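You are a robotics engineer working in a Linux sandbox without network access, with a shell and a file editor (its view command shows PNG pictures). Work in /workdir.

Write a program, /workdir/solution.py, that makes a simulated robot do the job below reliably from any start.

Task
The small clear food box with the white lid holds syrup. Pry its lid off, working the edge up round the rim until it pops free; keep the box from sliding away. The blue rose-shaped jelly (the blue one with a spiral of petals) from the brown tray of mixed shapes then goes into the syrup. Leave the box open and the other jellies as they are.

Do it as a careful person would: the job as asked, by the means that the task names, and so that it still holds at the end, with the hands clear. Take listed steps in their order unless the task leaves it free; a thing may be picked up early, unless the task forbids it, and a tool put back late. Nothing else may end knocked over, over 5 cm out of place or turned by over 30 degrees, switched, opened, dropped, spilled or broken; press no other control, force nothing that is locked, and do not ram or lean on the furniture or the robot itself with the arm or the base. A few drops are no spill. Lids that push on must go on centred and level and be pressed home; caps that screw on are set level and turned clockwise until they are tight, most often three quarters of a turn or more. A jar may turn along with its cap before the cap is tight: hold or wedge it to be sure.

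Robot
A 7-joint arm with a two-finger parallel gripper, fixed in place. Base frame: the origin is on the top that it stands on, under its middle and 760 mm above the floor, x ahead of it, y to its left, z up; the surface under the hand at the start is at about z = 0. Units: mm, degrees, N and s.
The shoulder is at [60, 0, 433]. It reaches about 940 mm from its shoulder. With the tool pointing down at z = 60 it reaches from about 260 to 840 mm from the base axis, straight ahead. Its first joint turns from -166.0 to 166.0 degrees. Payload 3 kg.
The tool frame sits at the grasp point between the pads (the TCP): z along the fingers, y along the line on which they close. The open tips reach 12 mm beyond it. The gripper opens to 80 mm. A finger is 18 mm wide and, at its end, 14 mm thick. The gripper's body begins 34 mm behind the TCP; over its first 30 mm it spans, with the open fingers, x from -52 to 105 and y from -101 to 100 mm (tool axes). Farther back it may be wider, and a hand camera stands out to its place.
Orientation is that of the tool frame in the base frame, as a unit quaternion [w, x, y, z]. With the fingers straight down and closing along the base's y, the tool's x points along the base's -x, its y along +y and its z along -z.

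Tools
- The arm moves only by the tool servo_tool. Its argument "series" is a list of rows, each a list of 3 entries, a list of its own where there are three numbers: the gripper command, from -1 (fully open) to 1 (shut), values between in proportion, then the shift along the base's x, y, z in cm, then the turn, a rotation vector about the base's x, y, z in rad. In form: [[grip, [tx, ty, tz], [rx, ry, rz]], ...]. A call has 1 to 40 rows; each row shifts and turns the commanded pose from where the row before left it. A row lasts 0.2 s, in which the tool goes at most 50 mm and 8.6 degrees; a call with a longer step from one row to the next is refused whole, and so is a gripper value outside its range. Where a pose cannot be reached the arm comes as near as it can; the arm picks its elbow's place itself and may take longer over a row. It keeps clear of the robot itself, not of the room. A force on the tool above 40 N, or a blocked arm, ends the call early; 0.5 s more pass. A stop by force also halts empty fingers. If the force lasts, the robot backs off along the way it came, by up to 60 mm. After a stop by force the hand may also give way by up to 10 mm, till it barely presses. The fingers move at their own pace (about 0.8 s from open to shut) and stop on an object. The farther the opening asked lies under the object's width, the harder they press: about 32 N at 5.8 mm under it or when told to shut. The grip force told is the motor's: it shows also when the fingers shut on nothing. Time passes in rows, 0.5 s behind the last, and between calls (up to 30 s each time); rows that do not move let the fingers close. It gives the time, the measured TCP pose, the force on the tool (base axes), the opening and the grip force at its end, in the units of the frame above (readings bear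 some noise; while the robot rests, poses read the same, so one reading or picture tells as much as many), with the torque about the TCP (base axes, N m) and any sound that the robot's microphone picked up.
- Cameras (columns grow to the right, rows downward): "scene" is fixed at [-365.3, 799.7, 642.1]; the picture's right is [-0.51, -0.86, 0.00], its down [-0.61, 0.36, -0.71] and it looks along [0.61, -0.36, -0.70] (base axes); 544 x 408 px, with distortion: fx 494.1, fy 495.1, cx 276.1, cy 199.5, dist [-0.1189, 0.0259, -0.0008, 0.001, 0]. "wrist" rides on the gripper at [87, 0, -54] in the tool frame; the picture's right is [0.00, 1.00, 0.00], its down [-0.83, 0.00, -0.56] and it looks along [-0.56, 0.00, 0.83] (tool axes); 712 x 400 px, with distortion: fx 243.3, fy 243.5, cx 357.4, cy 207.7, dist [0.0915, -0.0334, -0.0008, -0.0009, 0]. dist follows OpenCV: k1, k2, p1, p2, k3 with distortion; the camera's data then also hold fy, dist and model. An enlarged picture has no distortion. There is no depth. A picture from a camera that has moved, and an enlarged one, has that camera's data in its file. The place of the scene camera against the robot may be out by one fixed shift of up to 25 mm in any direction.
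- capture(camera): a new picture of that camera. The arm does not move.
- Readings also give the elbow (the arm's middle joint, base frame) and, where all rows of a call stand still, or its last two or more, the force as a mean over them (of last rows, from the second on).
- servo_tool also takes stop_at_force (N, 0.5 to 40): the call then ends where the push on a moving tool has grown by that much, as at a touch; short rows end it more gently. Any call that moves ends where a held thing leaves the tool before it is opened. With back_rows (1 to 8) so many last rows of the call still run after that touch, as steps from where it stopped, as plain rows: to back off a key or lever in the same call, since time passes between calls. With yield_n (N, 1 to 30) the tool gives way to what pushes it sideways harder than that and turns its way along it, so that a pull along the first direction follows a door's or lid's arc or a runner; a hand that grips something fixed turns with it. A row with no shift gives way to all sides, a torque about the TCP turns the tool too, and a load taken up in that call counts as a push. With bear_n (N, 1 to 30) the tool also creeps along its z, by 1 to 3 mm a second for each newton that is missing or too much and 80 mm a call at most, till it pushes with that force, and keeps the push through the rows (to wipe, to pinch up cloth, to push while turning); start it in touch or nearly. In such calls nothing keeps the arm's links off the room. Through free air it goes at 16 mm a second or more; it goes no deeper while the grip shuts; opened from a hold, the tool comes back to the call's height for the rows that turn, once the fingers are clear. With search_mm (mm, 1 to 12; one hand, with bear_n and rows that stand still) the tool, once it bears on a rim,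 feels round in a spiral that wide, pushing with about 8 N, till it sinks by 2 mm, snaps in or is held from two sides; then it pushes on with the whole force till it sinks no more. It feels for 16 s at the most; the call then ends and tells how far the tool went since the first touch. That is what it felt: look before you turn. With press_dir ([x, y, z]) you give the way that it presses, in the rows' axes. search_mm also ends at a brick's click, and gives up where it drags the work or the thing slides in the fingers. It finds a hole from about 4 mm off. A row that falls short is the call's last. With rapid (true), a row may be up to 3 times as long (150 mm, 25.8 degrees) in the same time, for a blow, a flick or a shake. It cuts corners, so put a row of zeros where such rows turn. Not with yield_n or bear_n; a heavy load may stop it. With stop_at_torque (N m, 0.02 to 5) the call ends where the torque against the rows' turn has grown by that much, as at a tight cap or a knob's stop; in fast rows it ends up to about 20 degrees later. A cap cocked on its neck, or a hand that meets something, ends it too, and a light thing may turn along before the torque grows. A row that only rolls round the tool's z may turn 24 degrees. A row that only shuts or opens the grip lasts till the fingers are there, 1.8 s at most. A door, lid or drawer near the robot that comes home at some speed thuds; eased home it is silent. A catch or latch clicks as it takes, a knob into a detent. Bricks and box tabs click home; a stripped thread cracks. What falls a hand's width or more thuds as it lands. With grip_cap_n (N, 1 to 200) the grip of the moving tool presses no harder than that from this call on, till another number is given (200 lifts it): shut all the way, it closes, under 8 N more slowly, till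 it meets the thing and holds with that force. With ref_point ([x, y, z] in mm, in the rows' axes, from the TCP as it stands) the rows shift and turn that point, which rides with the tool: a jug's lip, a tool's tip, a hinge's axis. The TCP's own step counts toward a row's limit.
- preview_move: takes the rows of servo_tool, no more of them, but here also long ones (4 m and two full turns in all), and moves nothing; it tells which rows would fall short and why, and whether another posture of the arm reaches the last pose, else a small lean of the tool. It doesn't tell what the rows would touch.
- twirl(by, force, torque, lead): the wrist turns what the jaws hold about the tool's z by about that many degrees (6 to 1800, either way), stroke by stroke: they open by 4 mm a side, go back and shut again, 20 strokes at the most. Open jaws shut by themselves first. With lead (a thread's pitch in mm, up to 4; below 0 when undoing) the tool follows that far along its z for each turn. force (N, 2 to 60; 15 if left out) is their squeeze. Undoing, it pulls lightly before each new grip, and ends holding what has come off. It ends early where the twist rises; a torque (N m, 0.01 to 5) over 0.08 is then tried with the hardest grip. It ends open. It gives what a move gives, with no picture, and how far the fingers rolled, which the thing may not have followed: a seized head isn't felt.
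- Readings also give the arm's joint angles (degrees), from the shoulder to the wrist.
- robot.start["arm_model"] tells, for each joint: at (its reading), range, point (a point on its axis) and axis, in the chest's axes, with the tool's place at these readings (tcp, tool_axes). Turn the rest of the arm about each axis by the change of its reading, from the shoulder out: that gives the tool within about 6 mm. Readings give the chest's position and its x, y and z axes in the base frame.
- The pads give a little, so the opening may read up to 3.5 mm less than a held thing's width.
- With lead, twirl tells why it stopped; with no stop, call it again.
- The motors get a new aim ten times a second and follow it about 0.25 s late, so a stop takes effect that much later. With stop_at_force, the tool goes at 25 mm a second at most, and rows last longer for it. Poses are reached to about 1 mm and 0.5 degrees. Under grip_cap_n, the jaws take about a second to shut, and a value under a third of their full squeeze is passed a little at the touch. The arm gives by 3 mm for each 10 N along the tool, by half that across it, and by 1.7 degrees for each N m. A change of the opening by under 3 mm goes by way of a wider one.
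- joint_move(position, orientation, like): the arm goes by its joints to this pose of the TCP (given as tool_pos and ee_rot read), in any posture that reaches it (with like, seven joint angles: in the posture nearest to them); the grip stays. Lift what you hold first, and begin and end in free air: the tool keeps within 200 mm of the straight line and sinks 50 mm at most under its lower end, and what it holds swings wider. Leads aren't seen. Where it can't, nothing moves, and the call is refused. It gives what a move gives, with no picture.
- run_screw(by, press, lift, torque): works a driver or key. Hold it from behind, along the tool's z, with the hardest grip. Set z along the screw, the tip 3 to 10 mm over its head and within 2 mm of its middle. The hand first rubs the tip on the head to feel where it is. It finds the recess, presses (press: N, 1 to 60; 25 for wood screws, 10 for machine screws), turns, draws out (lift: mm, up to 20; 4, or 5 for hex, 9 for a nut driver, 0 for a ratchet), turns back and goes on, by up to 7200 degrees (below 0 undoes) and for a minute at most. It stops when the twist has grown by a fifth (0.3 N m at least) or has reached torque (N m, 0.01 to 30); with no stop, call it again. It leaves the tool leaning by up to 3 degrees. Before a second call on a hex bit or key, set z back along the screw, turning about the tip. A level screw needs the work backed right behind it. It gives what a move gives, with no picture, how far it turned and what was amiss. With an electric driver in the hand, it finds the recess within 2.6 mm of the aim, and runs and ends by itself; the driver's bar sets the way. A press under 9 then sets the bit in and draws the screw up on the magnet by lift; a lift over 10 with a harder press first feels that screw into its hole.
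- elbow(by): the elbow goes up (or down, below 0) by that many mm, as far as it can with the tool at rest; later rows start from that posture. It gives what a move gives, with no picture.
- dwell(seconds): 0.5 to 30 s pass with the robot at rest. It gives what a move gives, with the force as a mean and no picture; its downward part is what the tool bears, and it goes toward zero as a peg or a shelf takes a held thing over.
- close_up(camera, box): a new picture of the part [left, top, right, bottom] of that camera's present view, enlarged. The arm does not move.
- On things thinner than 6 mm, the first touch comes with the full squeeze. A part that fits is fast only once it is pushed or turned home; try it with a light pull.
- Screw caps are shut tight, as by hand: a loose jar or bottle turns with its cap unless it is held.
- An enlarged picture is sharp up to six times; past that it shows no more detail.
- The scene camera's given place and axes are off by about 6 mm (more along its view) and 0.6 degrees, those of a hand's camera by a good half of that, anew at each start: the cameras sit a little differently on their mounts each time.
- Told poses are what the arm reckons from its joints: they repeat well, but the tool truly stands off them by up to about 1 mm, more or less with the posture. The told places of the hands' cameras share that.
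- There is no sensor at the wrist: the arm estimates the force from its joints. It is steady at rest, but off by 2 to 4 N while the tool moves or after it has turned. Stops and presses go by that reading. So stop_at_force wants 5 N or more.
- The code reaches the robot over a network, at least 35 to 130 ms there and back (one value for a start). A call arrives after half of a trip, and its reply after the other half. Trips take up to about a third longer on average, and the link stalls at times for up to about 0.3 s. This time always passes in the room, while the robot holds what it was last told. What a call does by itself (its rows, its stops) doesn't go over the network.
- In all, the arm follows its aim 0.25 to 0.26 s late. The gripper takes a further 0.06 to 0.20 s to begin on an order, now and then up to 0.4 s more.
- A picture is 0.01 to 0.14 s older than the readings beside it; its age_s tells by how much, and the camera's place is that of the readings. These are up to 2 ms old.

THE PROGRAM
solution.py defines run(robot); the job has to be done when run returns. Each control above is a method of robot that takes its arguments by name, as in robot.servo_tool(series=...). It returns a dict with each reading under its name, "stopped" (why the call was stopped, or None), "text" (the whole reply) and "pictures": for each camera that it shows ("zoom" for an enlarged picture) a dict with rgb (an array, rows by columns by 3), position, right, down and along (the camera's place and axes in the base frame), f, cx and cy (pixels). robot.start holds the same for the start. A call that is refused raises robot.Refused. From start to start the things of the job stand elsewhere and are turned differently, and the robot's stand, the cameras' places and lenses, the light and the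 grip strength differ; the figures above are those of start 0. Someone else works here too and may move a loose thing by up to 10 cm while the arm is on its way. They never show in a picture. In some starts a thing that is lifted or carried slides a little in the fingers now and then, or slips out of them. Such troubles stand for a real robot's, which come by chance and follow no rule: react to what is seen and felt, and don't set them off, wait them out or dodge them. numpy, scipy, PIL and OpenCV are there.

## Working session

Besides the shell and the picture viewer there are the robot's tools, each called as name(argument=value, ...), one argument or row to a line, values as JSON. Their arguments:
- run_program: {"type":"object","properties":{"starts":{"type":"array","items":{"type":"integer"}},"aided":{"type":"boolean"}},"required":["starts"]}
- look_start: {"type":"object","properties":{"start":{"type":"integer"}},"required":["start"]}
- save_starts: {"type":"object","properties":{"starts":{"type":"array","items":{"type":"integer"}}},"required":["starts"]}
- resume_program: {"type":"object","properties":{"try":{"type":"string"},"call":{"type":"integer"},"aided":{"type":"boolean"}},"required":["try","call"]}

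Start 0 reads:
clock: 0.0
tool_pos: [109.1, 447.0, 289.8]
ee_rot: [0.0, 0.001, 1.0, 0.0]
contact_force: [0.0, 0.0, 0.0]
ft_torque: [0.0, 0.0, 0.0]
gripper_width: 80.1
gripper_force: 0.1
joint angles: [76.6, -3.3, 7.2, 146.1, 0.7, 37.2, 83.3]
elbow: [65.2, 64.1, 753.0]
chest position: [0.1, -0.2, 432.9]
chest axes: [[1.0, -0.0002, 0.0], [0.0002, 1.0, 0.0], [0.0, 0.0, 1.0]]
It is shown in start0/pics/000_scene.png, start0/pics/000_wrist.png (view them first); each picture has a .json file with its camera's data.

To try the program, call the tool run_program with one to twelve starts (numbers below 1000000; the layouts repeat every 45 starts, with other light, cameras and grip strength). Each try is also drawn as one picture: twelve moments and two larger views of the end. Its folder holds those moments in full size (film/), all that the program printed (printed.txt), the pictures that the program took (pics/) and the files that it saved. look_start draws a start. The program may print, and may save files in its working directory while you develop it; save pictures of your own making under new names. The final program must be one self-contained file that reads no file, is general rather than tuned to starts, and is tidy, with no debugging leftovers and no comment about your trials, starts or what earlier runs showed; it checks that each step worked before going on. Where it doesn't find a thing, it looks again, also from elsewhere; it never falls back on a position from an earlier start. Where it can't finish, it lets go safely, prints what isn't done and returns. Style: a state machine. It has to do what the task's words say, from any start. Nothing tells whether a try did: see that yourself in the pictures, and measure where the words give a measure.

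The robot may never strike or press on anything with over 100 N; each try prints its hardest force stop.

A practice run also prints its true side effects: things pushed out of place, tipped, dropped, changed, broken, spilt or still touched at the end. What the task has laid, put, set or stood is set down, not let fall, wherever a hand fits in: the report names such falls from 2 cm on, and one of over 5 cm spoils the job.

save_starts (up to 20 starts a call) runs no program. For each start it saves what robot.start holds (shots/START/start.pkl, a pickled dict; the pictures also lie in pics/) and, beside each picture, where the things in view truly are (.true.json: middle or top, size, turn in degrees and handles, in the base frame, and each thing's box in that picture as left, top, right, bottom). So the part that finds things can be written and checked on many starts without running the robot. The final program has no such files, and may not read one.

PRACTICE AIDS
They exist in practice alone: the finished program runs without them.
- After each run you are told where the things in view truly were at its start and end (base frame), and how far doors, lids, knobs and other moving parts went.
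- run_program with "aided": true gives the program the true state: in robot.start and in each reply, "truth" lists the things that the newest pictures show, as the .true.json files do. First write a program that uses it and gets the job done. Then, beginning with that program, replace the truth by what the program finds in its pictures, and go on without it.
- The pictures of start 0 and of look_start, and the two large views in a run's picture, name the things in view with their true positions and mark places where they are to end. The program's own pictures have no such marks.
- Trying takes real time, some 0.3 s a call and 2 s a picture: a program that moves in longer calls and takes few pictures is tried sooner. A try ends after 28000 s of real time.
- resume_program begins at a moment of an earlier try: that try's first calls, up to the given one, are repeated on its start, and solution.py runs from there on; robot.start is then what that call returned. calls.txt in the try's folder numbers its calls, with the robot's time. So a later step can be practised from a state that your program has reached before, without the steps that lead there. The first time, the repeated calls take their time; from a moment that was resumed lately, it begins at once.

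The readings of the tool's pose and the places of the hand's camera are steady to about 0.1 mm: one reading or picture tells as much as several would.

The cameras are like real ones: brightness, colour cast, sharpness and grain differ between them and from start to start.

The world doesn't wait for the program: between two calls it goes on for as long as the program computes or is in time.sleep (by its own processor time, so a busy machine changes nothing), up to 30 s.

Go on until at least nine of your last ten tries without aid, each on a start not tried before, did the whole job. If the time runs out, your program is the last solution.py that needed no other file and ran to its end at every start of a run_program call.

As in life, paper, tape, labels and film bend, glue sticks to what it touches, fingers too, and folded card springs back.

```bash
cd /workdir; ls -laR . | head -50; cat start0/pics/*.json
```

```text
.:
total 16
drwxr-xr-x  4 agent agent 4096 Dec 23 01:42 .
drwxr-xr-x 22 root  root  4096 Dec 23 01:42 ..
drwxr-xr-x  2 agent agent 4096 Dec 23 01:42 pics
drwxr-xr-x  3 agent agent 4096 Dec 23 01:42 start0

./pics:
total 8
drwxr-xr-x 2 agent agent 4096 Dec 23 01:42 .
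drwxr-xr-x 4 agent agent 4096 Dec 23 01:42 ..

./start0:
total 12
drwxr-xr-x 3 agent agent 4096 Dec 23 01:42 .
drwxr-xr-x 4 agent agent 4096 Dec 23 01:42 ..
drwxr-xr-x 2 agent agent 4096 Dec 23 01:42 pics

./start0/pics:
total 744
drwxr-xr-x 2 agent agent   4096 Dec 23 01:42 .
drwxr-xr-x 3 agent agent   4096 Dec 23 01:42 ..
-rw-r--r-- 1 agent agent    273 Jan  1  1970 000_scene.json
-rw-r--r-- 1 agent agent 340433 Jan  1  1970 000_scene.png
-rw-r--r-- 1 agent agent    272 Jan  1  1970 000_wrist.json
-rw-r--r-- 1 agent agent 398059 Jan  1  1970 000_wrist.png
{"position": [-365.3, 799.7, 642.1], "right": [-0.5077, -0.8615, 0.0], "down": [-0.6074, 0.3579, -0.7092], "along": [0.611, -0.3601, -0.705], "f": 494.1, "cx": 276.1, "cy": 199.5, "fy": 495.1, "dist": [-0.1189, 0.0259, -0.0008, 0.001, 0], "model": "radial", "age_s": 0.049}{"position": [22.6, 446.2, 343.4], "right": [0.0008, 1.0, -0.0015], "down": [0.8271, 0.0002, 0.5621], "along": [0.5621, -0.0017, -0.8271], "f": 243.3, "cx": 357.4, "cy": 207.7, "fy": 243.5, "dist": [0.0915, -0.0334, -0.0008, -0.0009, 0], "model": "radial", "age_s": 0.024}
```

View /workdir/start0/pics/000_scene.png

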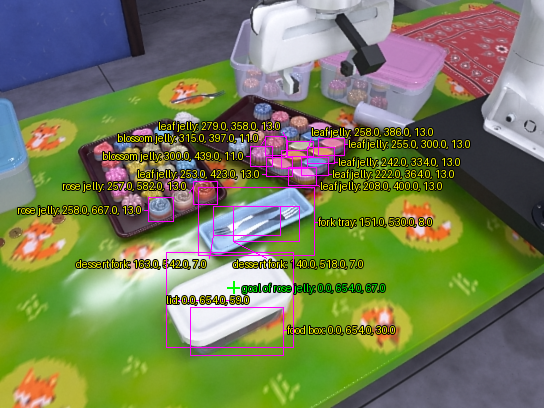

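View /workdir/start0/pics/000_wrist.png

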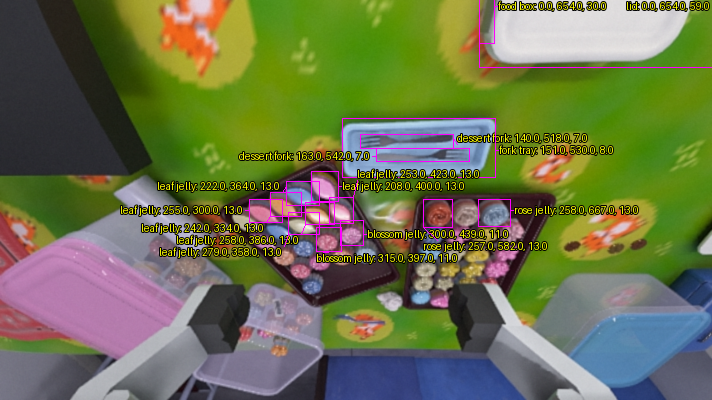

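save_starts(
  starts=[0,1,2,3,4,5,6,7,8,9,10,11,12,13,14,15,16,17,18,19],
)

```text
shots/0: start.pkl, pics/000_scene.true.json, pics/000_wrist.true.json
shots/1: start.pkl, pics/000_scene.true.json, pics/000_wrist.true.json
shots/2: start.pkl, pics/000_scene.true.json, pics/000_wrist.true.json
shots/3: start.pkl, pics/000_scene.true.json, pics/000_wrist.true.json
shots/4: start.pkl, pics/000_scene.true.json, pics/000_wrist.true.json
shots/5: start.pkl, pics/000_scene.true.json, pics/000_wrist.true.json
shots/6: start.pkl, pics/000_scene.true.json, pics/000_wrist.true.json
shots/7: start.pkl, pics/000_scene.true.json, pics/000_wrist.true.json
shots/8: start.pkl, pics/000_scene.true.json, pics/000_wrist.true.json
shots/9: start.pkl, pics/000_scene.true.json, pics/000_wrist.true.json
shots/10: start.pkl, pics/000_scene.true.json, pics/000_wrist.true.json
shots/11: start.pkl, pics/000_scene.true.json, pics/000_wrist.true.json
shots/12: start.pkl, pics/000_scene.true.json, pics/000_wrist.true.json
shots/13: start.pkl, pics/000_scene.true.json, pics/000_wrist.true.json
shots/14: start.pkl, pics/000_scene.true.json, pics/000_wrist.true.json
shots/15: start.pkl, pics/000_scene.true.json, pics/000_wrist.true.json
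shots/16: start.pkl, pics/000_scene.true.json, pics/000_wrist.true.json
shots/17: start.pkl, pics/000_scene.true.json, pics/000_wrist.true.json
shots/18: start.pkl, pics/000_scene.true.json, pics/000_wrist.true.json
shots/19: start.pkl, pics/000_scene.true.json, pics/000_wrist.true.json
```

```bash
cd /workdir; ls -R shots | head -40; cat shots/0/pics/*scene*.true.json; nproc; free -g; python3 -c "import cv2,scipy,numpy,sys;print(cv2.__version__,scipy.__version__,numpy.__version__,sys.version)"; pip list 2>/dev/null
```

```text
shots:
0
1
10
11
12
13
14
15
16
17
18
19
2
3
4
5
6
7
8
9

shots/0:
pics
start.pkl

shots/0/pics:
000_scene.json
000_scene.png
000_scene.true.json
000_wrist.json
000_wrist.png
000_wrist.true.json

shots/1:
pics
start.pkl

shots/1/pics:
000_scene.json
{"time_s": 0.0, "things": [{"name": "food box", "centre": [0.0, 654.0, 30.0], "size": [162.0, 90.0, 61.0], "yaw": -90.0, "tilt": 0, "foot_top_z": [0.0, 61.0], "box": [190, 307, 283, 355]}, {"name": "rose jelly", "centre": [258.0, 667.0, 13.0], "corners": [[277.0, 666.0, 4.0], [258.0, 688.0, 4.0], [236.0, 668.0, 4.0], [255.0, 647.0, 4.0]], "top_z": 27.0, "box": [148, 197, 173, 221]}, {"name": "dessert fork", "centre": [140.0, 518.0, 7.0], "size": [128.0, 16.0, 8.0], "yaw": -88.0, "tilt": 0, "foot_top_z": [3.0, 11.0], "box": [233, 206, 299, 241]}, {"name": "fork tray", "centre": [151.0, 530.0, 8.0], "size": [200.0, 76.0, 16.0], "yaw": -89.0, "tilt": 0, "foot_top_z": [0.0, 16.0], "box": [198, 187, 314, 255]}, {"name": "leaf jelly", "centre": [208.0, 400.0, 13.0], "corners": [[228.0, 417.0, 13.0], [198.0, 413.0, 4.0], [189.0, 384.0, 13.0], [219.0, 388.0, 4.0]], "top_z": 22.0, "box": [288, 167, 316, 185]}, {"name": "dessert fork", "centre": [163.0, 542.0, 7.0], "size": [128.0, 16.0, 8.0], "yaw": 92.0, "tilt":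 0, "foot_top_z": [3.0, 11.0], "box": [213, 206, 280, 235]}, {"name": "leaf jelly", "centre": [222.0, 364.0, 13.0], "corners": [[236.0, 357.0, 4.0], [234.0, 387.0, 13.0], [207.0, 372.0, 4.0], [210.0, 342.0, 13.0]], "top_z": 22.0, "box": [301, 157, 328, 175]}, {"name": "leaf jelly", "centre": [253.0, 423.0, 13.0], "corners": [[273.0, 439.0, 13.0], [243.0, 436.0, 4.0], [233.0, 407.0, 13.0], [264.0, 411.0, 4.0]], "top_z": 22.0, "box": [266, 157, 292, 176]}, {"name": "leaf jelly", "centre": [258.0, 386.0, 13.0], "corners": [[272.0, 377.0, 4.0], [274.0, 408.0, 13.0], [246.0, 397.0, 4.0], [244.0, 366.0, 13.0]], "top_z": 22.0, "box": [281, 150, 307, 168]}, {"name": "lid", "centre": [0.0, 654.0, 59.0], "size": [170.0, 98.0, 17.0], "yaw": -90.0, "tilt": 0, "foot_top_z": [51.0, 68.0], "box": [166, 252, 293, 347]}, {"name": "leaf jelly", "centre": [242.0, 334.0, 13.0], "corners": [[256.0, 325.0, 4.0], [258.0, 355.0, 13.0], [230.0, 345.0, 4.0], [227.0, 315.0, 13.0]], "top_z": 22.0, "box": [307, 147, 334, 163]}, {"name": "blossom jelly", "centre": [300.0, 439.0, 11.0], "corners": [[322.0, 437.0, 4.0], [297.0, 460.0, 9.0], [279.0, 442.0, 4.0], [304.0, 419.0, 9.0]], "top_z": 24.0, "box": [250, 146, 272, 166]}, {"name": "leaf jelly", "centre": [279.0, 358.0, 13.0], "corners": [[295.0, 352.0, 4.0], [290.0, 382.0, 13.0], [265.0, 365.0, 4.0], [269.0, 335.0, 13.0]], "top_z": 22.0, "box": [287, 141, 313, 156]}, {"name": "rose jelly", "centre": [257.0, 582.0, 13.0], "corners": [[274.0, 570.0, 4.0], [269.0, 598.0, 4.0], [240.0, 592.0, 4.0], [246.0, 563.0, 4.0]], "top_z": 27.0, "box": [193, 181, 217, 204]}, {"name": "leaf jelly", "centre": [255.0, 300.0, 13.0], "corners": [[269.0, 292.0, 4.0], [270.0, 322.0, 13.0], [242.0, 310.0, 4.0], [241.0, 280.0, 13.0]], "top_z": 22.0, "box": [318, 138, 344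, 155]}, {"name": "blossom jelly", "centre": [315.0, 397.0, 11.0], "corners": [[335.0, 405.0, 4.0], [302.0, 413.0, 9.0], [296.0, 389.0, 4.0], [329.0, 382.0, 9.0]], "top_z": 24.0, "box": [265, 136, 286, 155]}]}2
               total        used        free      shared  buff/cache   available
Mem:               3           0           3           0           0           3
Swap:              0           0           0
4.12.0 1.16.1 2.3.5 3.13.15 (main, Aug  5 2026, 12:25:43) [GCC 15.3.0]
```

save_starts(
  starts=[20,21,22,23,24,25,26,27,28,29],
)

```text
shots/20: start.pkl, pics/000_scene.true.json, pics/000_wrist.true.json
shots/21: start.pkl, pics/000_scene.true.json, pics/000_wrist.true.json
shots/22: start.pkl, pics/000_scene.true.json, pics/000_wrist.true.json
shots/23: start.pkl, pics/000_scene.true.json, pics/000_wrist.true.json
shots/24: start.pkl, pics/000_scene.true.json, pics/000_wrist.true.json
shots/25: start.pkl, pics/000_scene.true.json, pics/000_wrist.true.json
shots/26: start.pkl, pics/000_scene.true.json, pics/000_wrist.true.json
shots/27: start.pkl, pics/000_scene.true.json, pics/000_wrist.true.json
shots/28: start.pkl, pics/000_scene.true.json, pics/000_wrist.true.json
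shots/29: start.pkl, pics/000_scene.true.json, pics/000_wrist.true.json
```

```bash
cd /workdir; cat > mont.py <<'E'
import sys,cv2,numpy as np
def mont(files,out,cols=3,scale=1):
    ims=[cv2.imread(f) for f in files]
    h=max(i.shape[0] for i in ims);w=max(i.shape[1] for i in ims)
    rows=(len(ims)+cols-1)//cols
    M=np.zeros((rows*h,cols*w,3),np.uint8)
    for k,i in enumerate(ims):
        M[k//cols*h:k//cols*h+i.shape[0],k%cols*w:k%cols*w+i.shape[1]]=i
        cv2.putText(M,files[k][-28:],(k%cols*w+3,k//cols*h+14),0,0.45,(0,255,255),1)
    if scale!=1: M=cv2.resize(M,None,fx=scale,fy=scale,interpolation=cv2.INTER_AREA if scale<1 else cv2.INTER_CUBIC)
    cv2.imwrite(out,M)
if __name__=="__main__":
    mont(sys.argv[4:],sys.argv[1],int(sys.argv[2]),float(sys.argv[3]))
E
mkdir -p v; python3 mont.py v/a.png 3 1 shots/{0,1,2,3,4,5,6,7,8}/pics/000_scene.png
python3 mont.py v/b.png 2 1 shots/{0,1,2,3,4,5}/pics/000_wrist.png
python3 - <<'E'
import pickle,json
s=pickle.load(open('shots/0/start.pkl','rb'))
for k,v in s.items():
    if k!='pictures': print(k,v)
print({k:(v if k!='rgb' else v.shape) for k,v in s['pictures']['wrist'].items()})
for i in range(30):
    s=pickle.load(open(f'shots/{i}/start.pkl','rb'))
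    T={}
    for c in('scene','wrist'):
        for t in json.load(open(f'shots/{i}/pics/000_{c}.true.json'))['things']:
            T[(t['name'],tuple(t['centre']))]=t
    print(i,s['tool_pos'],s['ee_rot'],s['pictures']['scene']['position'])
    for (n,c),t in T.items():
        if n in('lid','rose jelly') or 'tray' in n or 'box' in n: print('    ',n,c,t.get('size'),t.get('yaw'),t.get('top_z'))
E
```

```text
stopped None
text clock: 0.0
tool_pos: [109.1, 447.0, 289.8]
ee_rot: [0.0, 0.001, 1.0, 0.0]
contact_force: [0.0, 0.0, 0.0]
ft_torque: [0.0, 0.0, 0.0]
gripper_width: 80.1
gripper_force: 0.1
joint angles: [76.6, -3.3, 7.2, 146.1, 0.7, 37.2, 83.3]
elbow: [65.2, 64.1, 753.0]
chest position: [0.1, -0.2, 432.9]
chest axes: [[1.0, -0.0002, 0.0], [0.0002, 1.0, 0.0], [0.0, 0.0, 1.0]]
clock 0.0
tool_pos [109.1, 447.0, 289.8]
ee_rot [0.0, 0.001, 1.0, 0.0]
contact_force [0.0, 0.0, 0.0]
ft_torque [0.0, 0.0, 0.0]
gripper_width 80.1
gripper_force 0.1
joint angles [76.6, -3.3, 7.2, 146.1, 0.7, 37.2, 83.3]
elbow [65.2, 64.1, 753.0]
chest position [0.1, -0.2, 432.9]
chest axes [[1.0, -0.0002, 0.0], [0.0002, 1.0, 0.0], [0.0, 0.0, 1.0]]
arm_model {'at': [76.61, -3.29, 7.18, 146.13, 0.7, 37.16, 83.26], 'range': [[-164.0, 164.0], [-99.0, 99.0], [-164.0, 164.0], [6.0, 174.0], [-164.0, 164.0], [-33.0, 179.0], [-209.0, 119.0]], 'point': [[60.0, 0.0, 0.0], [60.0, 0.0, 0.0], [55.8, -17.7, 315.5], [64.7, 64.2, 320.2], [98.8, 359.9, 63.9], [98.8, 359.9, 63.9], [109.1, 447.2, -43.1]], 'axis': [[0.0, 0.0, 1.0], [-0.9728, 0.2316, 0.0], [-0.0133, -0.0559, 0.9984], [-0.9941, 0.1084, -0.0072], [0.0711, 0.5996, -0.7971], [-0.993, 0.1181, 0.0002], [-0.0003, -0.0002, -1.0]], 'slides': [False, False, False, False, False, False, False], 'tcp': [109.1, 447.2, -143.1], 'tool_axes': [[-1.0, 0.0007, 0.0003],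 [0.0007, 1.0, -0.0002], [-0.0003, -0.0002, -1.0]]}
{'position': array([ 22.6, 446.2, 343.4]), 'right': array([ 8.0e-04,  1.0e+00, -1.5e-03]), 'down': array([8.271e-01, 2.000e-04, 5.621e-01]), 'along': array([ 0.5621, -0.0017, -0.8271]), 'f': 243.3, 'cx': 357.4, 'cy': 207.7, 'fy': 243.5, 'dist': array([ 0.0915, -0.0334, -0.0008, -0.0009,  0.    ]), 'model': 'radial', 'age_s': 0.024, 'rgb': (400, 712, 3)}
0 [109.1, 447.0, 289.8] [0.0, 0.001, 1.0, 0.0] [-365.3  799.7  642.1]
     food box (0.0, 654.0, 30.0) [162.0, 90.0, 61.0] -90.0 None
     rose jelly (258.0, 667.0, 13.0) None None 27.0
     fork tray (151.0, 530.0, 8.0) [200.0, 76.0, 16.0] -89.0 None
     lid (0.0, 654.0, 59.0) [170.0, 98.0, 17.0] -90.0 None
     rose jelly (257.0, 582.0, 13.0) None None 27.0
1 [-9.8, 469.1, 377.2] [0.0, 0.001, 1.0, 0.0] [540.5 126.2 605.9]
     food box (50.0, 615.0, 30.0) [162.0, 90.0, 61.0] -90.0 None
     rose jelly (308.0, 667.0, 13.0) None None 27.0
     lid (50.0, 615.0, 59.0) [170.0, 98.0, 17.0] -90.0 None
     fork tray (201.0, 530.0, 8.0) [200.0, 76.0, 16.0] -89.0 None
2 [60.1, 519.8, 331.7] [0.0, 0.0, 1.0, 0.0] [698.9 568.4 649.5]
     food box (77.0, 680.0, 30.0) [162.0, 90.0, 61.0] -90.0 None
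     rose jelly (258.0, 567.0, 13.0) None None 27.0
     lid (77.0, 680.0, 59.0) [170.0, 98.0, 17.0] -90.0 None
     fork tray (151.0, 430.0, 8.0) [200.0, 76.0, 16.0] -89.0 None
     rose jelly (256.0, 523.0, 13.0) None None 27.0
     rose jelly (257.0, 482.0, 13.0) None None 27.0
3 [436.1, 351.4, 334.7] [0.0, 0.0, 1.0, 0.0] [185.2 817.2 711.9]
     food box (679.0, 608.0, 30.0) [162.0, 90.0, 61.0] -135.0 None
     rose jelly (654.0, 219.0, 13.0) None None 27.0
     fork tray (482.0, 197.0, 8.0) [200.0, 76.0, 16.0] -134.0 None
     rose jelly (622.0, 189.0, 13.0) None None 27.0
     rose jelly (593.0, 159.0, 13.0) None None 27.0
     lid (679.0, 608.0, 59.0) [170.0, 98.0, 17.0] -135.0 None
4 [25.2, 485.9, 313.5] [0.0, -0.001, 1.0, 0.001] [-476.5  990.6  942.4]
     food box (50.0, 694.0, 30.0) [162.0, 90.0, 61.0] -90.0 None
     rose jelly (308.0, 617.0, 13.0) None None 27.0
     lid (50.0, 694.0, 59.0) [170.0, 98.0, 17.0] -90.0 None
     fork tray (201.0, 480.0, 8.0) [200.0, 76.0, 16.0] -89.0 None
     rose jelly (307.0, 532.0, 13.0) None None 27.0
     rose jelly (306.0, 573.0, 13.0) None None 27.0
5 [45.7, 500.4, 300.4] [0.0, 0.0, 1.0, 0.0] [  -2.5 1003.1  852.3]
     food box (0.0, 780.0, 30.0) [162.0, 90.0, 61.0] -90.0 None
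     rose jelly (258.0, 467.0, 13.0) None None 27.0
     fork tray (151.0, 330.0, 8.0) [200.0, 76.0, 16.0] -89.0 None
     rose jelly (256.0, 423.0, 13.0) None None 27.0
     lid (0.0, 780.0, 59.0) [170.0, 98.0, 17.0] -90.0 None
     rose jelly (257.0, 382.0, 13.0) None None 27.0
6 [-259.4, 496.1, 360.6] [0.0, 0.0, 1.0, 0.0] [722.4 461.7 576.5]
     food box (50.0, 552.0, 30.0) [162.0, 90.0, 61.0] -90.0 None
     rose jelly (308.0, 617.0, 13.0) None None 27.0
     lid (50.0, 552.0, 59.0) [170.0, 98.0, 17.0] -90.0 None
7 [403.4, -335.1, 319.5] [0.0, 0.001, 1.0, 0.0] [ 615.6 -752.6  746.8]
     food box (912.0, -50.0, 30.0) [162.0, 90.0, 61.0] 180.0 None
     rose jelly (617.0, -308.0, 13.0) None None 27.0
     leaf tray (332.0, -385.0, 9.0) [211.0, 292.0, 17.0] -153.0 None
8 [514.0, 108.8, 363.7] [0.0, 0.0, 1.0, 0.0] [ 81.2 670.6 771.4]
     food box (422.0, 540.0, 30.0) [162.0, 90.0, 61.0] -135.0 None
     rose jelly (618.0, 183.0, 13.0) None None 27.0
     rose jelly (557.0, 124.0, 13.0) None None 27.0
     rose jelly (586.0, 153.0, 13.0) None None 27.0
     fork tray (446.0, 162.0, 8.0) [200.0, 76.0, 16.0] -134.0 None
9 [456.6, -48.2, 302.9] [0.0, 0.001, 1.0, 0.001] [756.3 924.5 742.4]
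     food box (667.0, 597.0, 30.0) [162.0, 90.0, 61.0] -135.0 None
     rose jelly (689.0, 254.0, 13.0) None None 27.0
     order box lid (358.0, -251.0, 110.0) [190.0, 252.0, 12.0] -107.0 None
     box lid (361.0, -245.0, 98.0) [190.0, 252.0, 12.0] -109.0 None
10 [364.5, 320.8, 281.1] [0.0, 0.0, 1.0, 0.0] [692.1 491.2 729.2]
     food box (0.0, 673.0, 30.0) [162.0, 90.0, 61.0] -90.0 None
     rose jelly (258.0, 617.0, 13.0) None None 27.0
     leaf tray (335.0, 332.0, 9.0) [211.0, 292.0, 17.0] -63.0 None
11 [92.2, 494.0, 279.0] [0.0, 0.0, 1.0, 0.0] [-146.9  880.8  706.2]
     food box (50.0, 605.0, 30.0) [162.0, 90.0, 61.0] -90.0 None
     rose jelly (308.0, 617.0, 13.0) None None 27.0
     lid (50.0, 605.0, 59.0) [170.0, 98.0, 17.0] -90.0 None
     fork tray (201.0, 480.0, 8.0) [200.0, 76.0, 16.0] -89.0 None
     rose jelly (307.0, 532.0, 13.0) None None 27.0
     rose jelly (306.0, 573.0, 13.0) None None 27.0
12 [162.6, 357.7, 326.5] [0.0, 0.0, 1.0, 0.0] [488.3 962.5 785.8]
     food box (649.0, 579.0, 30.0) [162.0, 90.0, 61.0] -135.0 None
     rose jelly (689.0, 254.0, 13.0) None None 27.0
13 [316.2, 414.7, 318.4] [0.0, 0.0, 1.0, 0.0] [-311.   831.   767.9]
     food box (50.0, 851.0, 30.0) [162.0, 90.0, 61.0] -90.0 None
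     rose jelly (308.0, 667.0, 13.0) None None 27.0
     leaf tray (385.0, 382.0, 9.0) [211.0, 292.0, 17.0] -63.0 None
14 [-244.7, 503.5, 354.7] [0.0, 0.0, 1.0, 0.0] [352.5 -62.8 683.7]
     food box (50.0, 538.0, 30.0) [162.0, 90.0, 61.0] -90.0 None
     rose jelly (308.0, 617.0, 13.0) None None 27.0
     lid (50.0, 538.0, 59.0) [170.0, 98.0, 17.0] -90.0 None
15 [479.2, 34.4, 364.0] [0.0, 0.0, 1.0, 0.0] [-209.   464.1  591.4]
     food box (429.0, 603.0, 30.0) [162.0, 90.0, 61.0] -135.0 None
     rose jelly (618.0, 254.0, 13.0) None None 27.0
     leaf tray (472.0, -2.0, 9.0) [211.0, 292.0, 17.0] -108.0 None
16 [354.6, 427.8, 282.4] [0.0, 0.0, 1.0, 0.0] [-329.4  819.   618.3]
     food box (115.0, 730.0, 30.0) [162.0, 90.0, 61.0] -90.0 None
     rose jelly (308.0, 617.0, 13.0) None None 27.0
     rose jelly (307.0, 532.0, 13.0) None None 27.0
     leaf tray (385.0, 332.0, 9.0) [211.0, 292.0, 17.0] -63.0 None
17 [255.5, 405.9, 288.2] [-0.001, 0.0, 1.0, 0.0] [1039.3  479.2  681.9]
     food box (540.0, 540.0, 30.0) [162.0, 90.0, 61.0] -135.0 None
     rose jelly (512.0, 148.0, 13.0) None None 27.0
     lid (540.0, 540.0, 59.0) [170.0, 98.0, 17.0] -135.0 None
     fork tray (340.0, 126.0, 8.0) [200.0, 76.0, 16.0] -134.0 None
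18 [429.8, -5.4, 369.2] [0.0, -0.001, 1.0, 0.0] [190.7 647.3 831.3]
     food box (497.0, 535.0, 30.0) [162.0, 90.0, 61.0] -135.0 None
     rose jelly (654.0, 219.0, 13.0) None None 27.0
19 [160.3, 479.3, 357.2] [0.0, 0.001, 1.0, 0.0] [-293.9  290.   667. ]
     food box (50.0, 602.0, 30.0) [162.0, 90.0, 61.0] -90.0 None
     rose jelly (308.0, 617.0, 13.0) None None 27.0
     lid (50.0, 602.0, 59.0) [170.0, 98.0, 17.0] -90.0 None
     fork tray (201.0, 480.0, 8.0) [200.0, 76.0, 16.0] -89.0 None
     rose jelly (307.0, 532.0, 13.0) None None 27.0
     rose jelly (306.0, 573.0, 13.0) None None 27.0
20 [187.0, 515.8, 301.4] [0.0, 0.001, 1.0, 0.001] [-511.5  692.4 1000.3]
     food box (96.0, 730.0, 30.0) [162.0, 90.0, 61.0] -90.0 None
     rose jelly (308.0, 617.0, 13.0) None None 27.0
     fork tray (201.0, 480.0, 8.0) [200.0, 76.0, 16.0] -89.0 None
     rose jelly (307.0, 532.0, 13.0) None None 27.0
     rose jelly (306.0, 573.0, 13.0) None None 27.0
     lid (96.0, 730.0, 59.0) [170.0, 98.0, 17.0] -90.0 None
21 [388.2, -366.6, 275.8] [0.0, 0.001, 1.0, 0.0] [1074.9 -516.8  835.9]
     food box (925.0, -50.0, 30.0) [162.0, 90.0, 61.0] 180.0 None
     rose jelly (617.0, -308.0, 13.0) None None 27.0
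     leaf tray (332.0, -385.0, 9.0) [211.0, 292.0, 17.0] -153.0 None
22 [296.0, 326.6, 272.0] [0.0, 0.0, 1.0, 0.0] [-275.6  430.7  766.8]
     food box (0.0, 544.0, 30.0) [162.0, 90.0, 61.0] -90.0 None
     rose jelly (258.0, 617.0, 13.0) None None 27.0
     leaf tray (335.0, 332.0, 9.0) [211.0, 292.0, 17.0] -63.0 None
23 [-132.0, 466.8, 378.5] [0.0, 0.0, 1.0, 0.0] [631.5 483.6 662.5]
     food box (91.0, 780.0, 30.0) [162.0, 90.0, 61.0] -90.0 None
     rose jelly (258.0, 667.0, 13.0) None None 27.0
24 [362.7, 316.9, 374.3] [0.0, 0.001, 1.0, 0.0] [-209.8  765.1  787.6]
     food box (50.0, 646.0, 30.0) [162.0, 90.0, 61.0] -90.0 None
     rose jelly (308.0, 567.0, 13.0) None None 27.0
     leaf tray (385.0, 282.0, 9.0) [211.0, 292.0, 17.0] -63.0 None
25 [284.6, 389.1, 373.8] [0.0, 0.0, 1.0, 0.0] [ 590.3 -223.6  655.8]
     food box (432.0, 600.0, 30.0) [162.0, 90.0, 61.0] -135.0 None
     rose jelly (618.0, 254.0, 13.0) None None 27.0
     lid (432.0, 600.0, 59.0) [170.0, 98.0, 17.0] -135.0 None
     fork tray (446.0, 233.0, 8.0) [200.0, 76.0, 16.0] -134.0 None
26 [-246.8, 502.5, 354.4] [-0.001, 0.0, 1.0, 0.0] [448.9  30.8 604.5]
     food box (0.0, 563.0, 30.0) [162.0, 90.0, 61.0] -90.0 None
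     rose jelly (258.0, 567.0, 13.0) None None 27.0
     lid (0.0, 563.0, 59.0) [170.0, 98.0, 17.0] -90.0 None
27 [435.8, 226.9, 336.0] [0.0, 0.0, 1.0, 0.0] [1125.7  304.7  627.3]
     food box (469.0, 563.0, 30.0) [162.0, 90.0, 61.0] -135.0 None
     rose jelly (654.0, 219.0, 13.0) None None 27.0
     fork tray (482.0, 197.0, 8.0) [200.0, 76.0, 16.0] -134.0 None
     rose jelly (593.0, 159.0, 13.0) None None 27.0
     rose jelly (622.0, 189.0, 13.0) None None 27.0
28 [-199.7, 473.3, 350.9] [0.0, 0.0, 1.0, 0.0] [614.2 332.2 645.8]
     food box (6.0, 680.0, 30.0) [162.0, 90.0, 61.0] -90.0 None
     rose jelly (308.0, 567.0, 13.0) None None 27.0
     lid (6.0, 680.0, 59.0) [170.0, 98.0, 17.0] -90.0 None
29 [243.0, 420.1, 304.3] [0.0, 0.0, 1.0, 0.0] [ 762.4 1105.5 1058.5]
     food box (633.0, 633.0, 30.0) [162.0, 90.0, 61.0] -135.0 None
     rose jelly (654.0, 289.0, 13.0) None None 27.0
     fork tray (482.0, 268.0, 8.0) [200.0, 76.0, 16.0] -134.0 None
```

View /workdir/v/a.png

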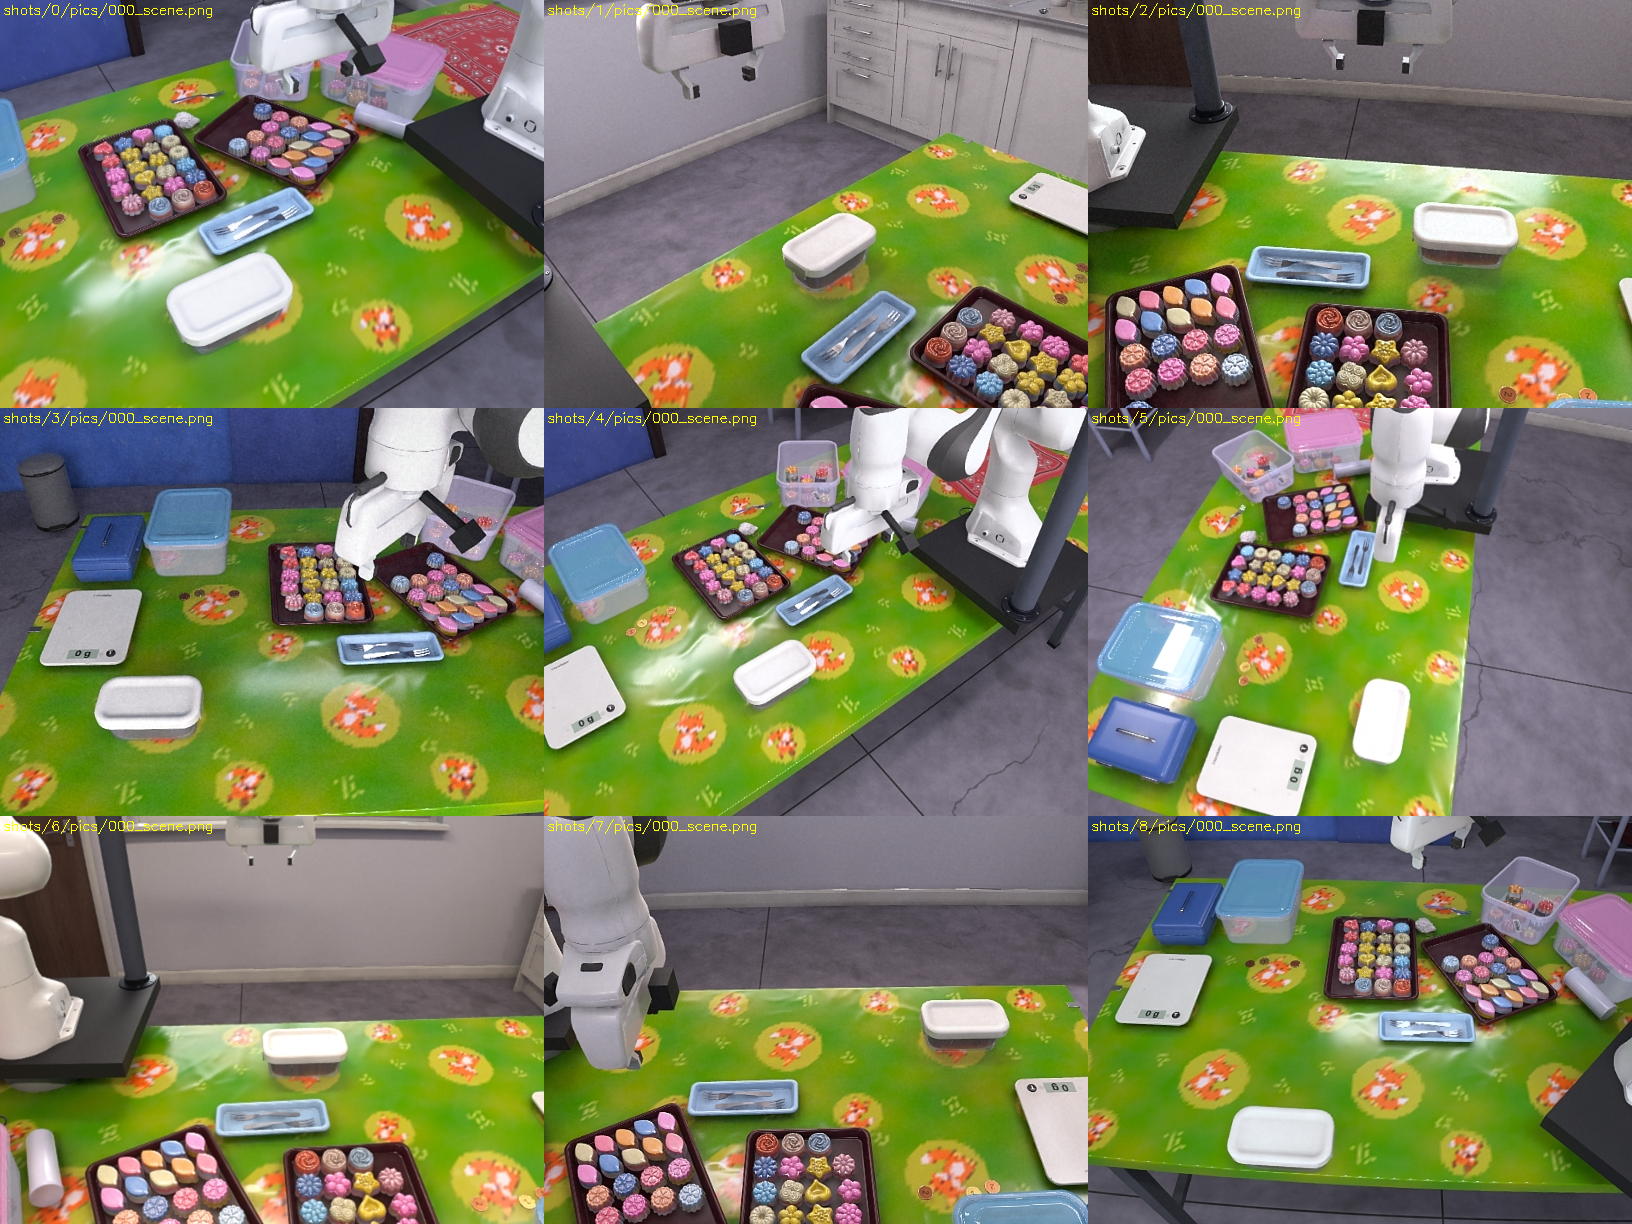

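View /workdir/v/b.png

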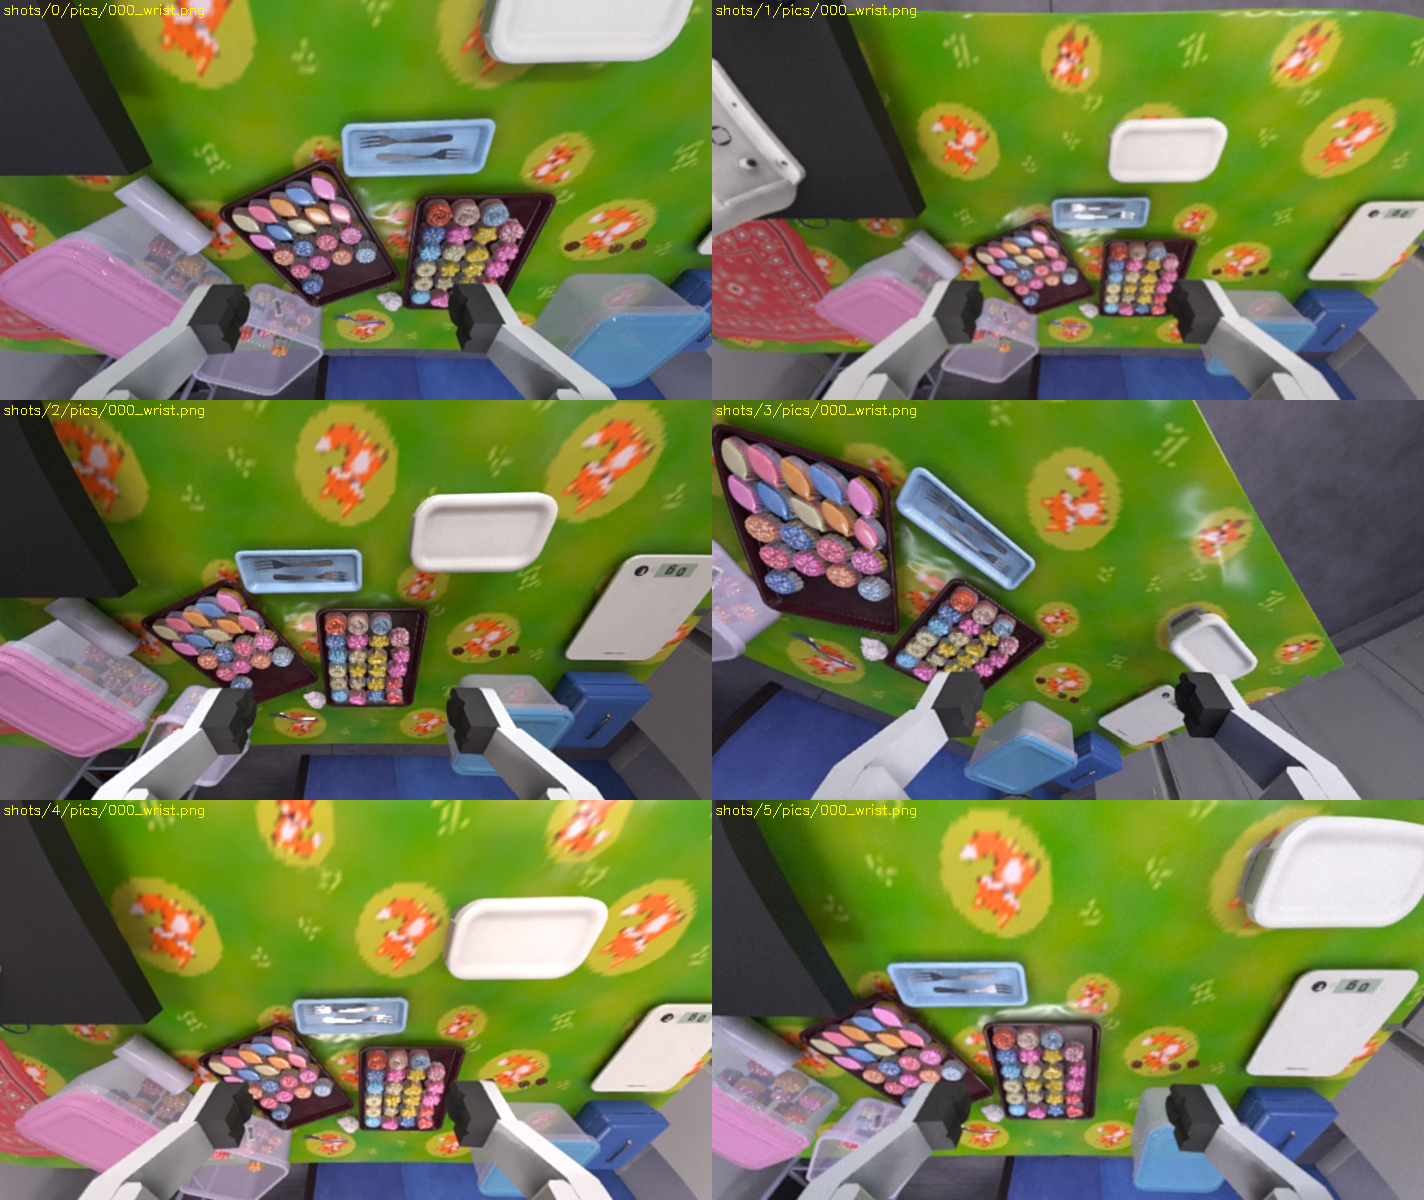

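```bash
cd /workdir; cat > lib.py <<'E'
import numpy as np, cv2, json
from scipy.spatial.transform import Rotation as Rot
np.set_printoptions(precision=2, suppress=True, linewidth=200)
Z=np.array([0,0,1.])
def unit(v): v=np.asarray(v,float); return v/np.linalg.norm(v)
def frame(z,x):
    z=unit(z); x=unit(x-np.dot(x,z)*z); return np.column_stack([x,np.cross(z,x),z])
def rot(axis,deg): return Rot.from_rotvec(unit(axis)*np.radians(deg)).as_matrix()
class Arm:
    def __init__(s,robot):
        s.robot=robot; s.take(robot.start); s.g=1-2*min(80,s.w)/80
    def take(s,r):
        s.r=r; s.p=np.array(r['tool_pos'],float); q=r['ee_rot']; s.R=Rot.from_quat([q[1],q[2],q[3],q[0]]).as_matrix()
        s.F=np.array(r['contact_force'],float); s.T=np.array(r['ft_torque'],float); s.w=r['gripper_width']; return r
    def rows(s,p,R,step,turn,ref=None):
        d=(np.asarray(p,float)-s.p) if p is not None else np.zeros(3)
        rv=Rot.from_matrix(R@s.R.T).as_rotvec() if R is not None else np.zeros(3)
        n=int(max(1,np.ceil(np.linalg.norm(d)/step),np.ceil(np.degrees(np.linalg.norm(rv))/turn)))
        return [[s.g,(d/n/10).tolist(),(rv/n).tolist()]]*n
    def go(s,p=None,R=None,w=None,step=35,turn=7,hold=0,**k):
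        if w is not None: s.g=float(np.clip(1-2*w/80,-1,1))
        rows=s.rows(p,R,step,turn)+[[s.g,[0,0,0],[0,0,0]]]*hold
        for i in range(0,len(rows),40):
            r=s.take(s.robot.servo_tool(series=rows[i:i+40],**k))
            if r['stopped']: print('STOP',r['stopped']); break
        return r
    def rel(s,d=(0,0,0),rv=(0,0,0),n=1,w=None,hold=0,**k):
        if w is not None: s.g=float(np.clip(1-2*w/80,-1,1))
        rows=[[s.g,(np.array(d,float)/n/10).tolist(),(np.radians(rv)/n).tolist()]]*n+[[s.g,[0,0,0],[0,0,0]]]*hold
        r=s.take(s.robot.servo_tool(series=rows,**k))
        if r['stopped']: print('STOP',r['stopped'])
        return r
    def log(s,tag=''):
        snd=[l for l in s.r['text'].split('\n') if 'sound' in l.lower() or 'heard' in l.lower()]
        print(tag,'t',s.r['clock'],'p',s.p,'F',s.F,'T',s.T,'w',s.w,'gf',s.r['gripper_force'],snd or '')
def things(r,name):
    T=r.get('truth') or []
    if isinstance(T,dict): T=T.get('things',T)
    return [t for t in T if t['name']==name]
E
cat > e1.py <<'E'
def run(robot):
    a=Arm(robot)
    print(type(robot.start['truth']), str(robot.start['truth'])[:600])
    r=robot.close_up(camera='scene',box=[160,245,300,360])
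    print(r['text'])
    c=np.array([0,654,0.])
    # look from the side (camera low), fingers away
    R=frame([0,0,-1],np.array([0,-1.,0]))
    r=a.go(c+[0,-60,160],R); print(r['text']); print(r.keys(), r['pictures'].keys())
    robot.capture(camera='wrist')
    r=a.go(c+[0,-130,100],R,w=30)
    r=a.go(c+[0,-130,22],R,w=80); a.log()
    robot.capture(camera='wrist')
    robot.close_up(camera='wrist',box=[257,250,457,380])
    robot.capture(camera='scene')
    robot.close_up(camera='scene',box=[240,200,400,320])
    r=a.go(w=0,hold=2); a.log()
    robot.capture(camera='wrist')
    robot.close_up(camera='scene',box=[270,220,370,295])
    r=a.go(c+[0,-130,200],R,w=80); a.log()
    R=frame([0,0,-1],np.array([-1.,0,0]))
    a.go([258,640,120],R); a.log()
    robot.capture(camera='wrist')
    r=robot.close_up(camera='wrist',box=[250,60,460,220]); print(r['text']); print(r['truth'])
E
cat lib.py e1.py > solution.py
```

```text
(no output)
```

run_program(
  starts=[0],
  aided=true,
)

```text
start 0: the program ran to its end; ended at 13 s after 16 calls; force stops 0; side effects: none; picture: runs/003_start0/film.png
truly, at the start (base frame, mm): food box middle [0.0, 654.0, 30.0], turned -90.0 degrees; rose jelly middle [258.0, 667.0, 13.0]; dessert fork middle [140.0, 518.0, 7.0], turned -88.0 degrees; fork tray middle [151.0, 530.0, 8.0], turned -89.0 degrees; leaf jelly middle [208.0, 400.0, 13.0]; dessert fork middle [163.0, 542.0, 7.0], turned 92.0 degrees; leaf jelly middle [222.0, 364.0, 13.0]; leaf jelly middle [253.0, 423.0, 13.0]; leaf jelly middle [258.0, 386.0, 13.0]; lid middle [0.0, 654.0, 59.0], turned -90.0 degrees; leaf jelly middle [242.0, 334.0, 13.0]; blossom jelly middle [300.0, 439.0, 11.0]; leaf jelly middle [279.0, 358.0, 13.0]; rose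 jelly middle [257.0, 582.0, 13.0]; leaf jelly middle [255.0, 300.0, 13.0]; blossom jelly middle [315.0, 397.0, 11.0]
truly, at the end (base frame, mm): food box middle [0.0, 654.0, 30.0], turned -90.0 degrees; rose jelly middle [258.0, 667.0, 13.0]; rose jelly middle [256.0, 623.0, 13.0]; flower jelly middle [300.0, 622.0, 12.0]; star jelly middle [300.0, 665.0, 13.0]; rose jelly middle [257.0, 582.0, 13.0]; daisy jelly middle [300.0, 579.0, 12.0]; daisy jelly middle [295.0, 705.0, 12.0]; swirl jelly middle [342.0, 623.0, 14.0]; heart jelly middle [342.0, 663.0, 12.0]; dahlia jelly middle [342.0, 581.0, 13.0]; flower jelly middle [341.0, 713.0, 12.0]; flower tray middle [368.0, 650.0, 9.0], turned -89.0 degrees; flower jelly middle [385.0, 622.0, 12.0]; star jelly middle [384.0, 665.0, 13.0]; ring jelly middle [384.0, 580.0, 14.0]
jelly', 'centre': [258.0, 667.0, 13.0], 'corners': [[277.0, 666.0, 4.0], [258.0, 688.0, 4.0], [236.0, 668.0, 4.0], [255.0, 647.0, 4.0]], 'top_z': 27.0}, {'name': 'rose jelly', 'centre': [256.0, 623.0, 13.0], 'corners': [[277.0, 623.0, 4.0], [258.0, 644.0, 4.0], [237.0, 625.0, 4.0], [256.0, 603.0, 4.0]], 'top_z': 27.0}, {'name': 'flower jelly', 'centre': [300.0, 622.0, 12.0], 'corners': [[321.0, 626.0, 4.0], [295.0, 642.0, 4.0], [282.0, 610.0, 9.0], [310.0, 604.0, 10.0]], 'top_z': 27.0}, {'name': 'star jelly', 'centre': [300.0, 665.0, 13.0], 'corners': [[315.0, 672.0, 12.0], [300.0, 686.0, 4.0], [283.0, 661.0, 12.0], [307.0, 645.0, 10.0]], 'top_z': 27.0}, {'name': 'rose jelly', 'centre': [257.0, 582.0, 13.0], 'corners': [[274.0, 570.0, 4.0], [269.0, 598.0, 4.0], [240.0, 592.0, 4.0], [246.0, 563.0, 4.0]], 'top_z': 27.0}, {'name': 'daisy jelly', 'centre': [300.0, 579.0, 12.0], 'corners': [[320.0, 577.0, 4.0], [302.0, 601.0, 4.0], [279.0, 575.0,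 10.0], [298.0, 560.0, 5.0]], 'top_z': 26.0}, {'name': 'daisy jelly', 'centre': [295.0, 705.0, 12.0], 'corners': [[314.0, 705.0, 9.0], [289.0, 725.0, 4.0], [276.0, 700.0, 4.0], [300.0, 688.0, 5.0]], 'top_z': 25.0}, {'name': 'swirl jelly', 'centre': [342.0, 623.0, 14.0], 'corners': [[360.0, 632.0, 10.0], [333.0, 642.0, 10.0], [323.0, 614.0, 10.0], [350.0, 605.0, 10.0]], 'top_z': 26.0}, {'name': 'heart jelly', 'centre': [342.0, 663.0, 12.0], 'corners': [[359.0, 673.0, 4.0], [345.0, 685.0, 4.0], [322.0, 660.0, 9.0], [350.0, 643.0, 3.0]], 'top_z': 25.0}, {'name': 'dahlia jelly', 'centre': [342.0, 581.0, 13.0], 'corners': [[361.0, 576.0, 5.0], [347.0, 600.0, 5.0], [324.0, 586.0, 5.0], [337.0, 563.0, 5.0]], 'top_z': 27.0}, {'name': 'flower jelly', 'centre': [341.0, 713.0, 12.0], 'corners': [[360.0, 712.0, 9.0], [334.0, 732.0, 3.0], [321.0, 707.0, 4.0], [341.0, 694.0, 9.0]], 'top_z': 26.0}, {'name': 'flower tray', 'centre': [368.0, 650.0, 9.0], 'size': [211.0, 292.0, 17.0], 'yaw': -89.0, 'tilt': 0, 'foot_top_z': [0.0, 17.0]}, {'name': 'flower jelly', 'centre': [385.0, 622.0, 12.0], 'corners': [[400.0, 610.0, 9.0], [398.0, 637.0, 9.0], [365.0, 630.0, 3.0], [377.0, 603.0, 4.0]], 'top_z': 26.0}, {'name': 'star jelly', 'centre': [384.0, 665.0, 13.0], 'corners': [[403.0, 658.0, 15.0], [392.0, 686.0, 4.0], [365.0, 658.0, 15.0], [384.0, 645.0, 9.0]], 'top_z': 26.0}, {'name': 'ring jelly', 'centre': [384.0, 580.0, 14.0], 'corners': [[403.0, 573.0, 4.0], [384.0, 600.0, 10.0], [365.0, 586.0, 4.0], [384.0, 560.0, 10.0]], 'top_z': 26.0}]
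```

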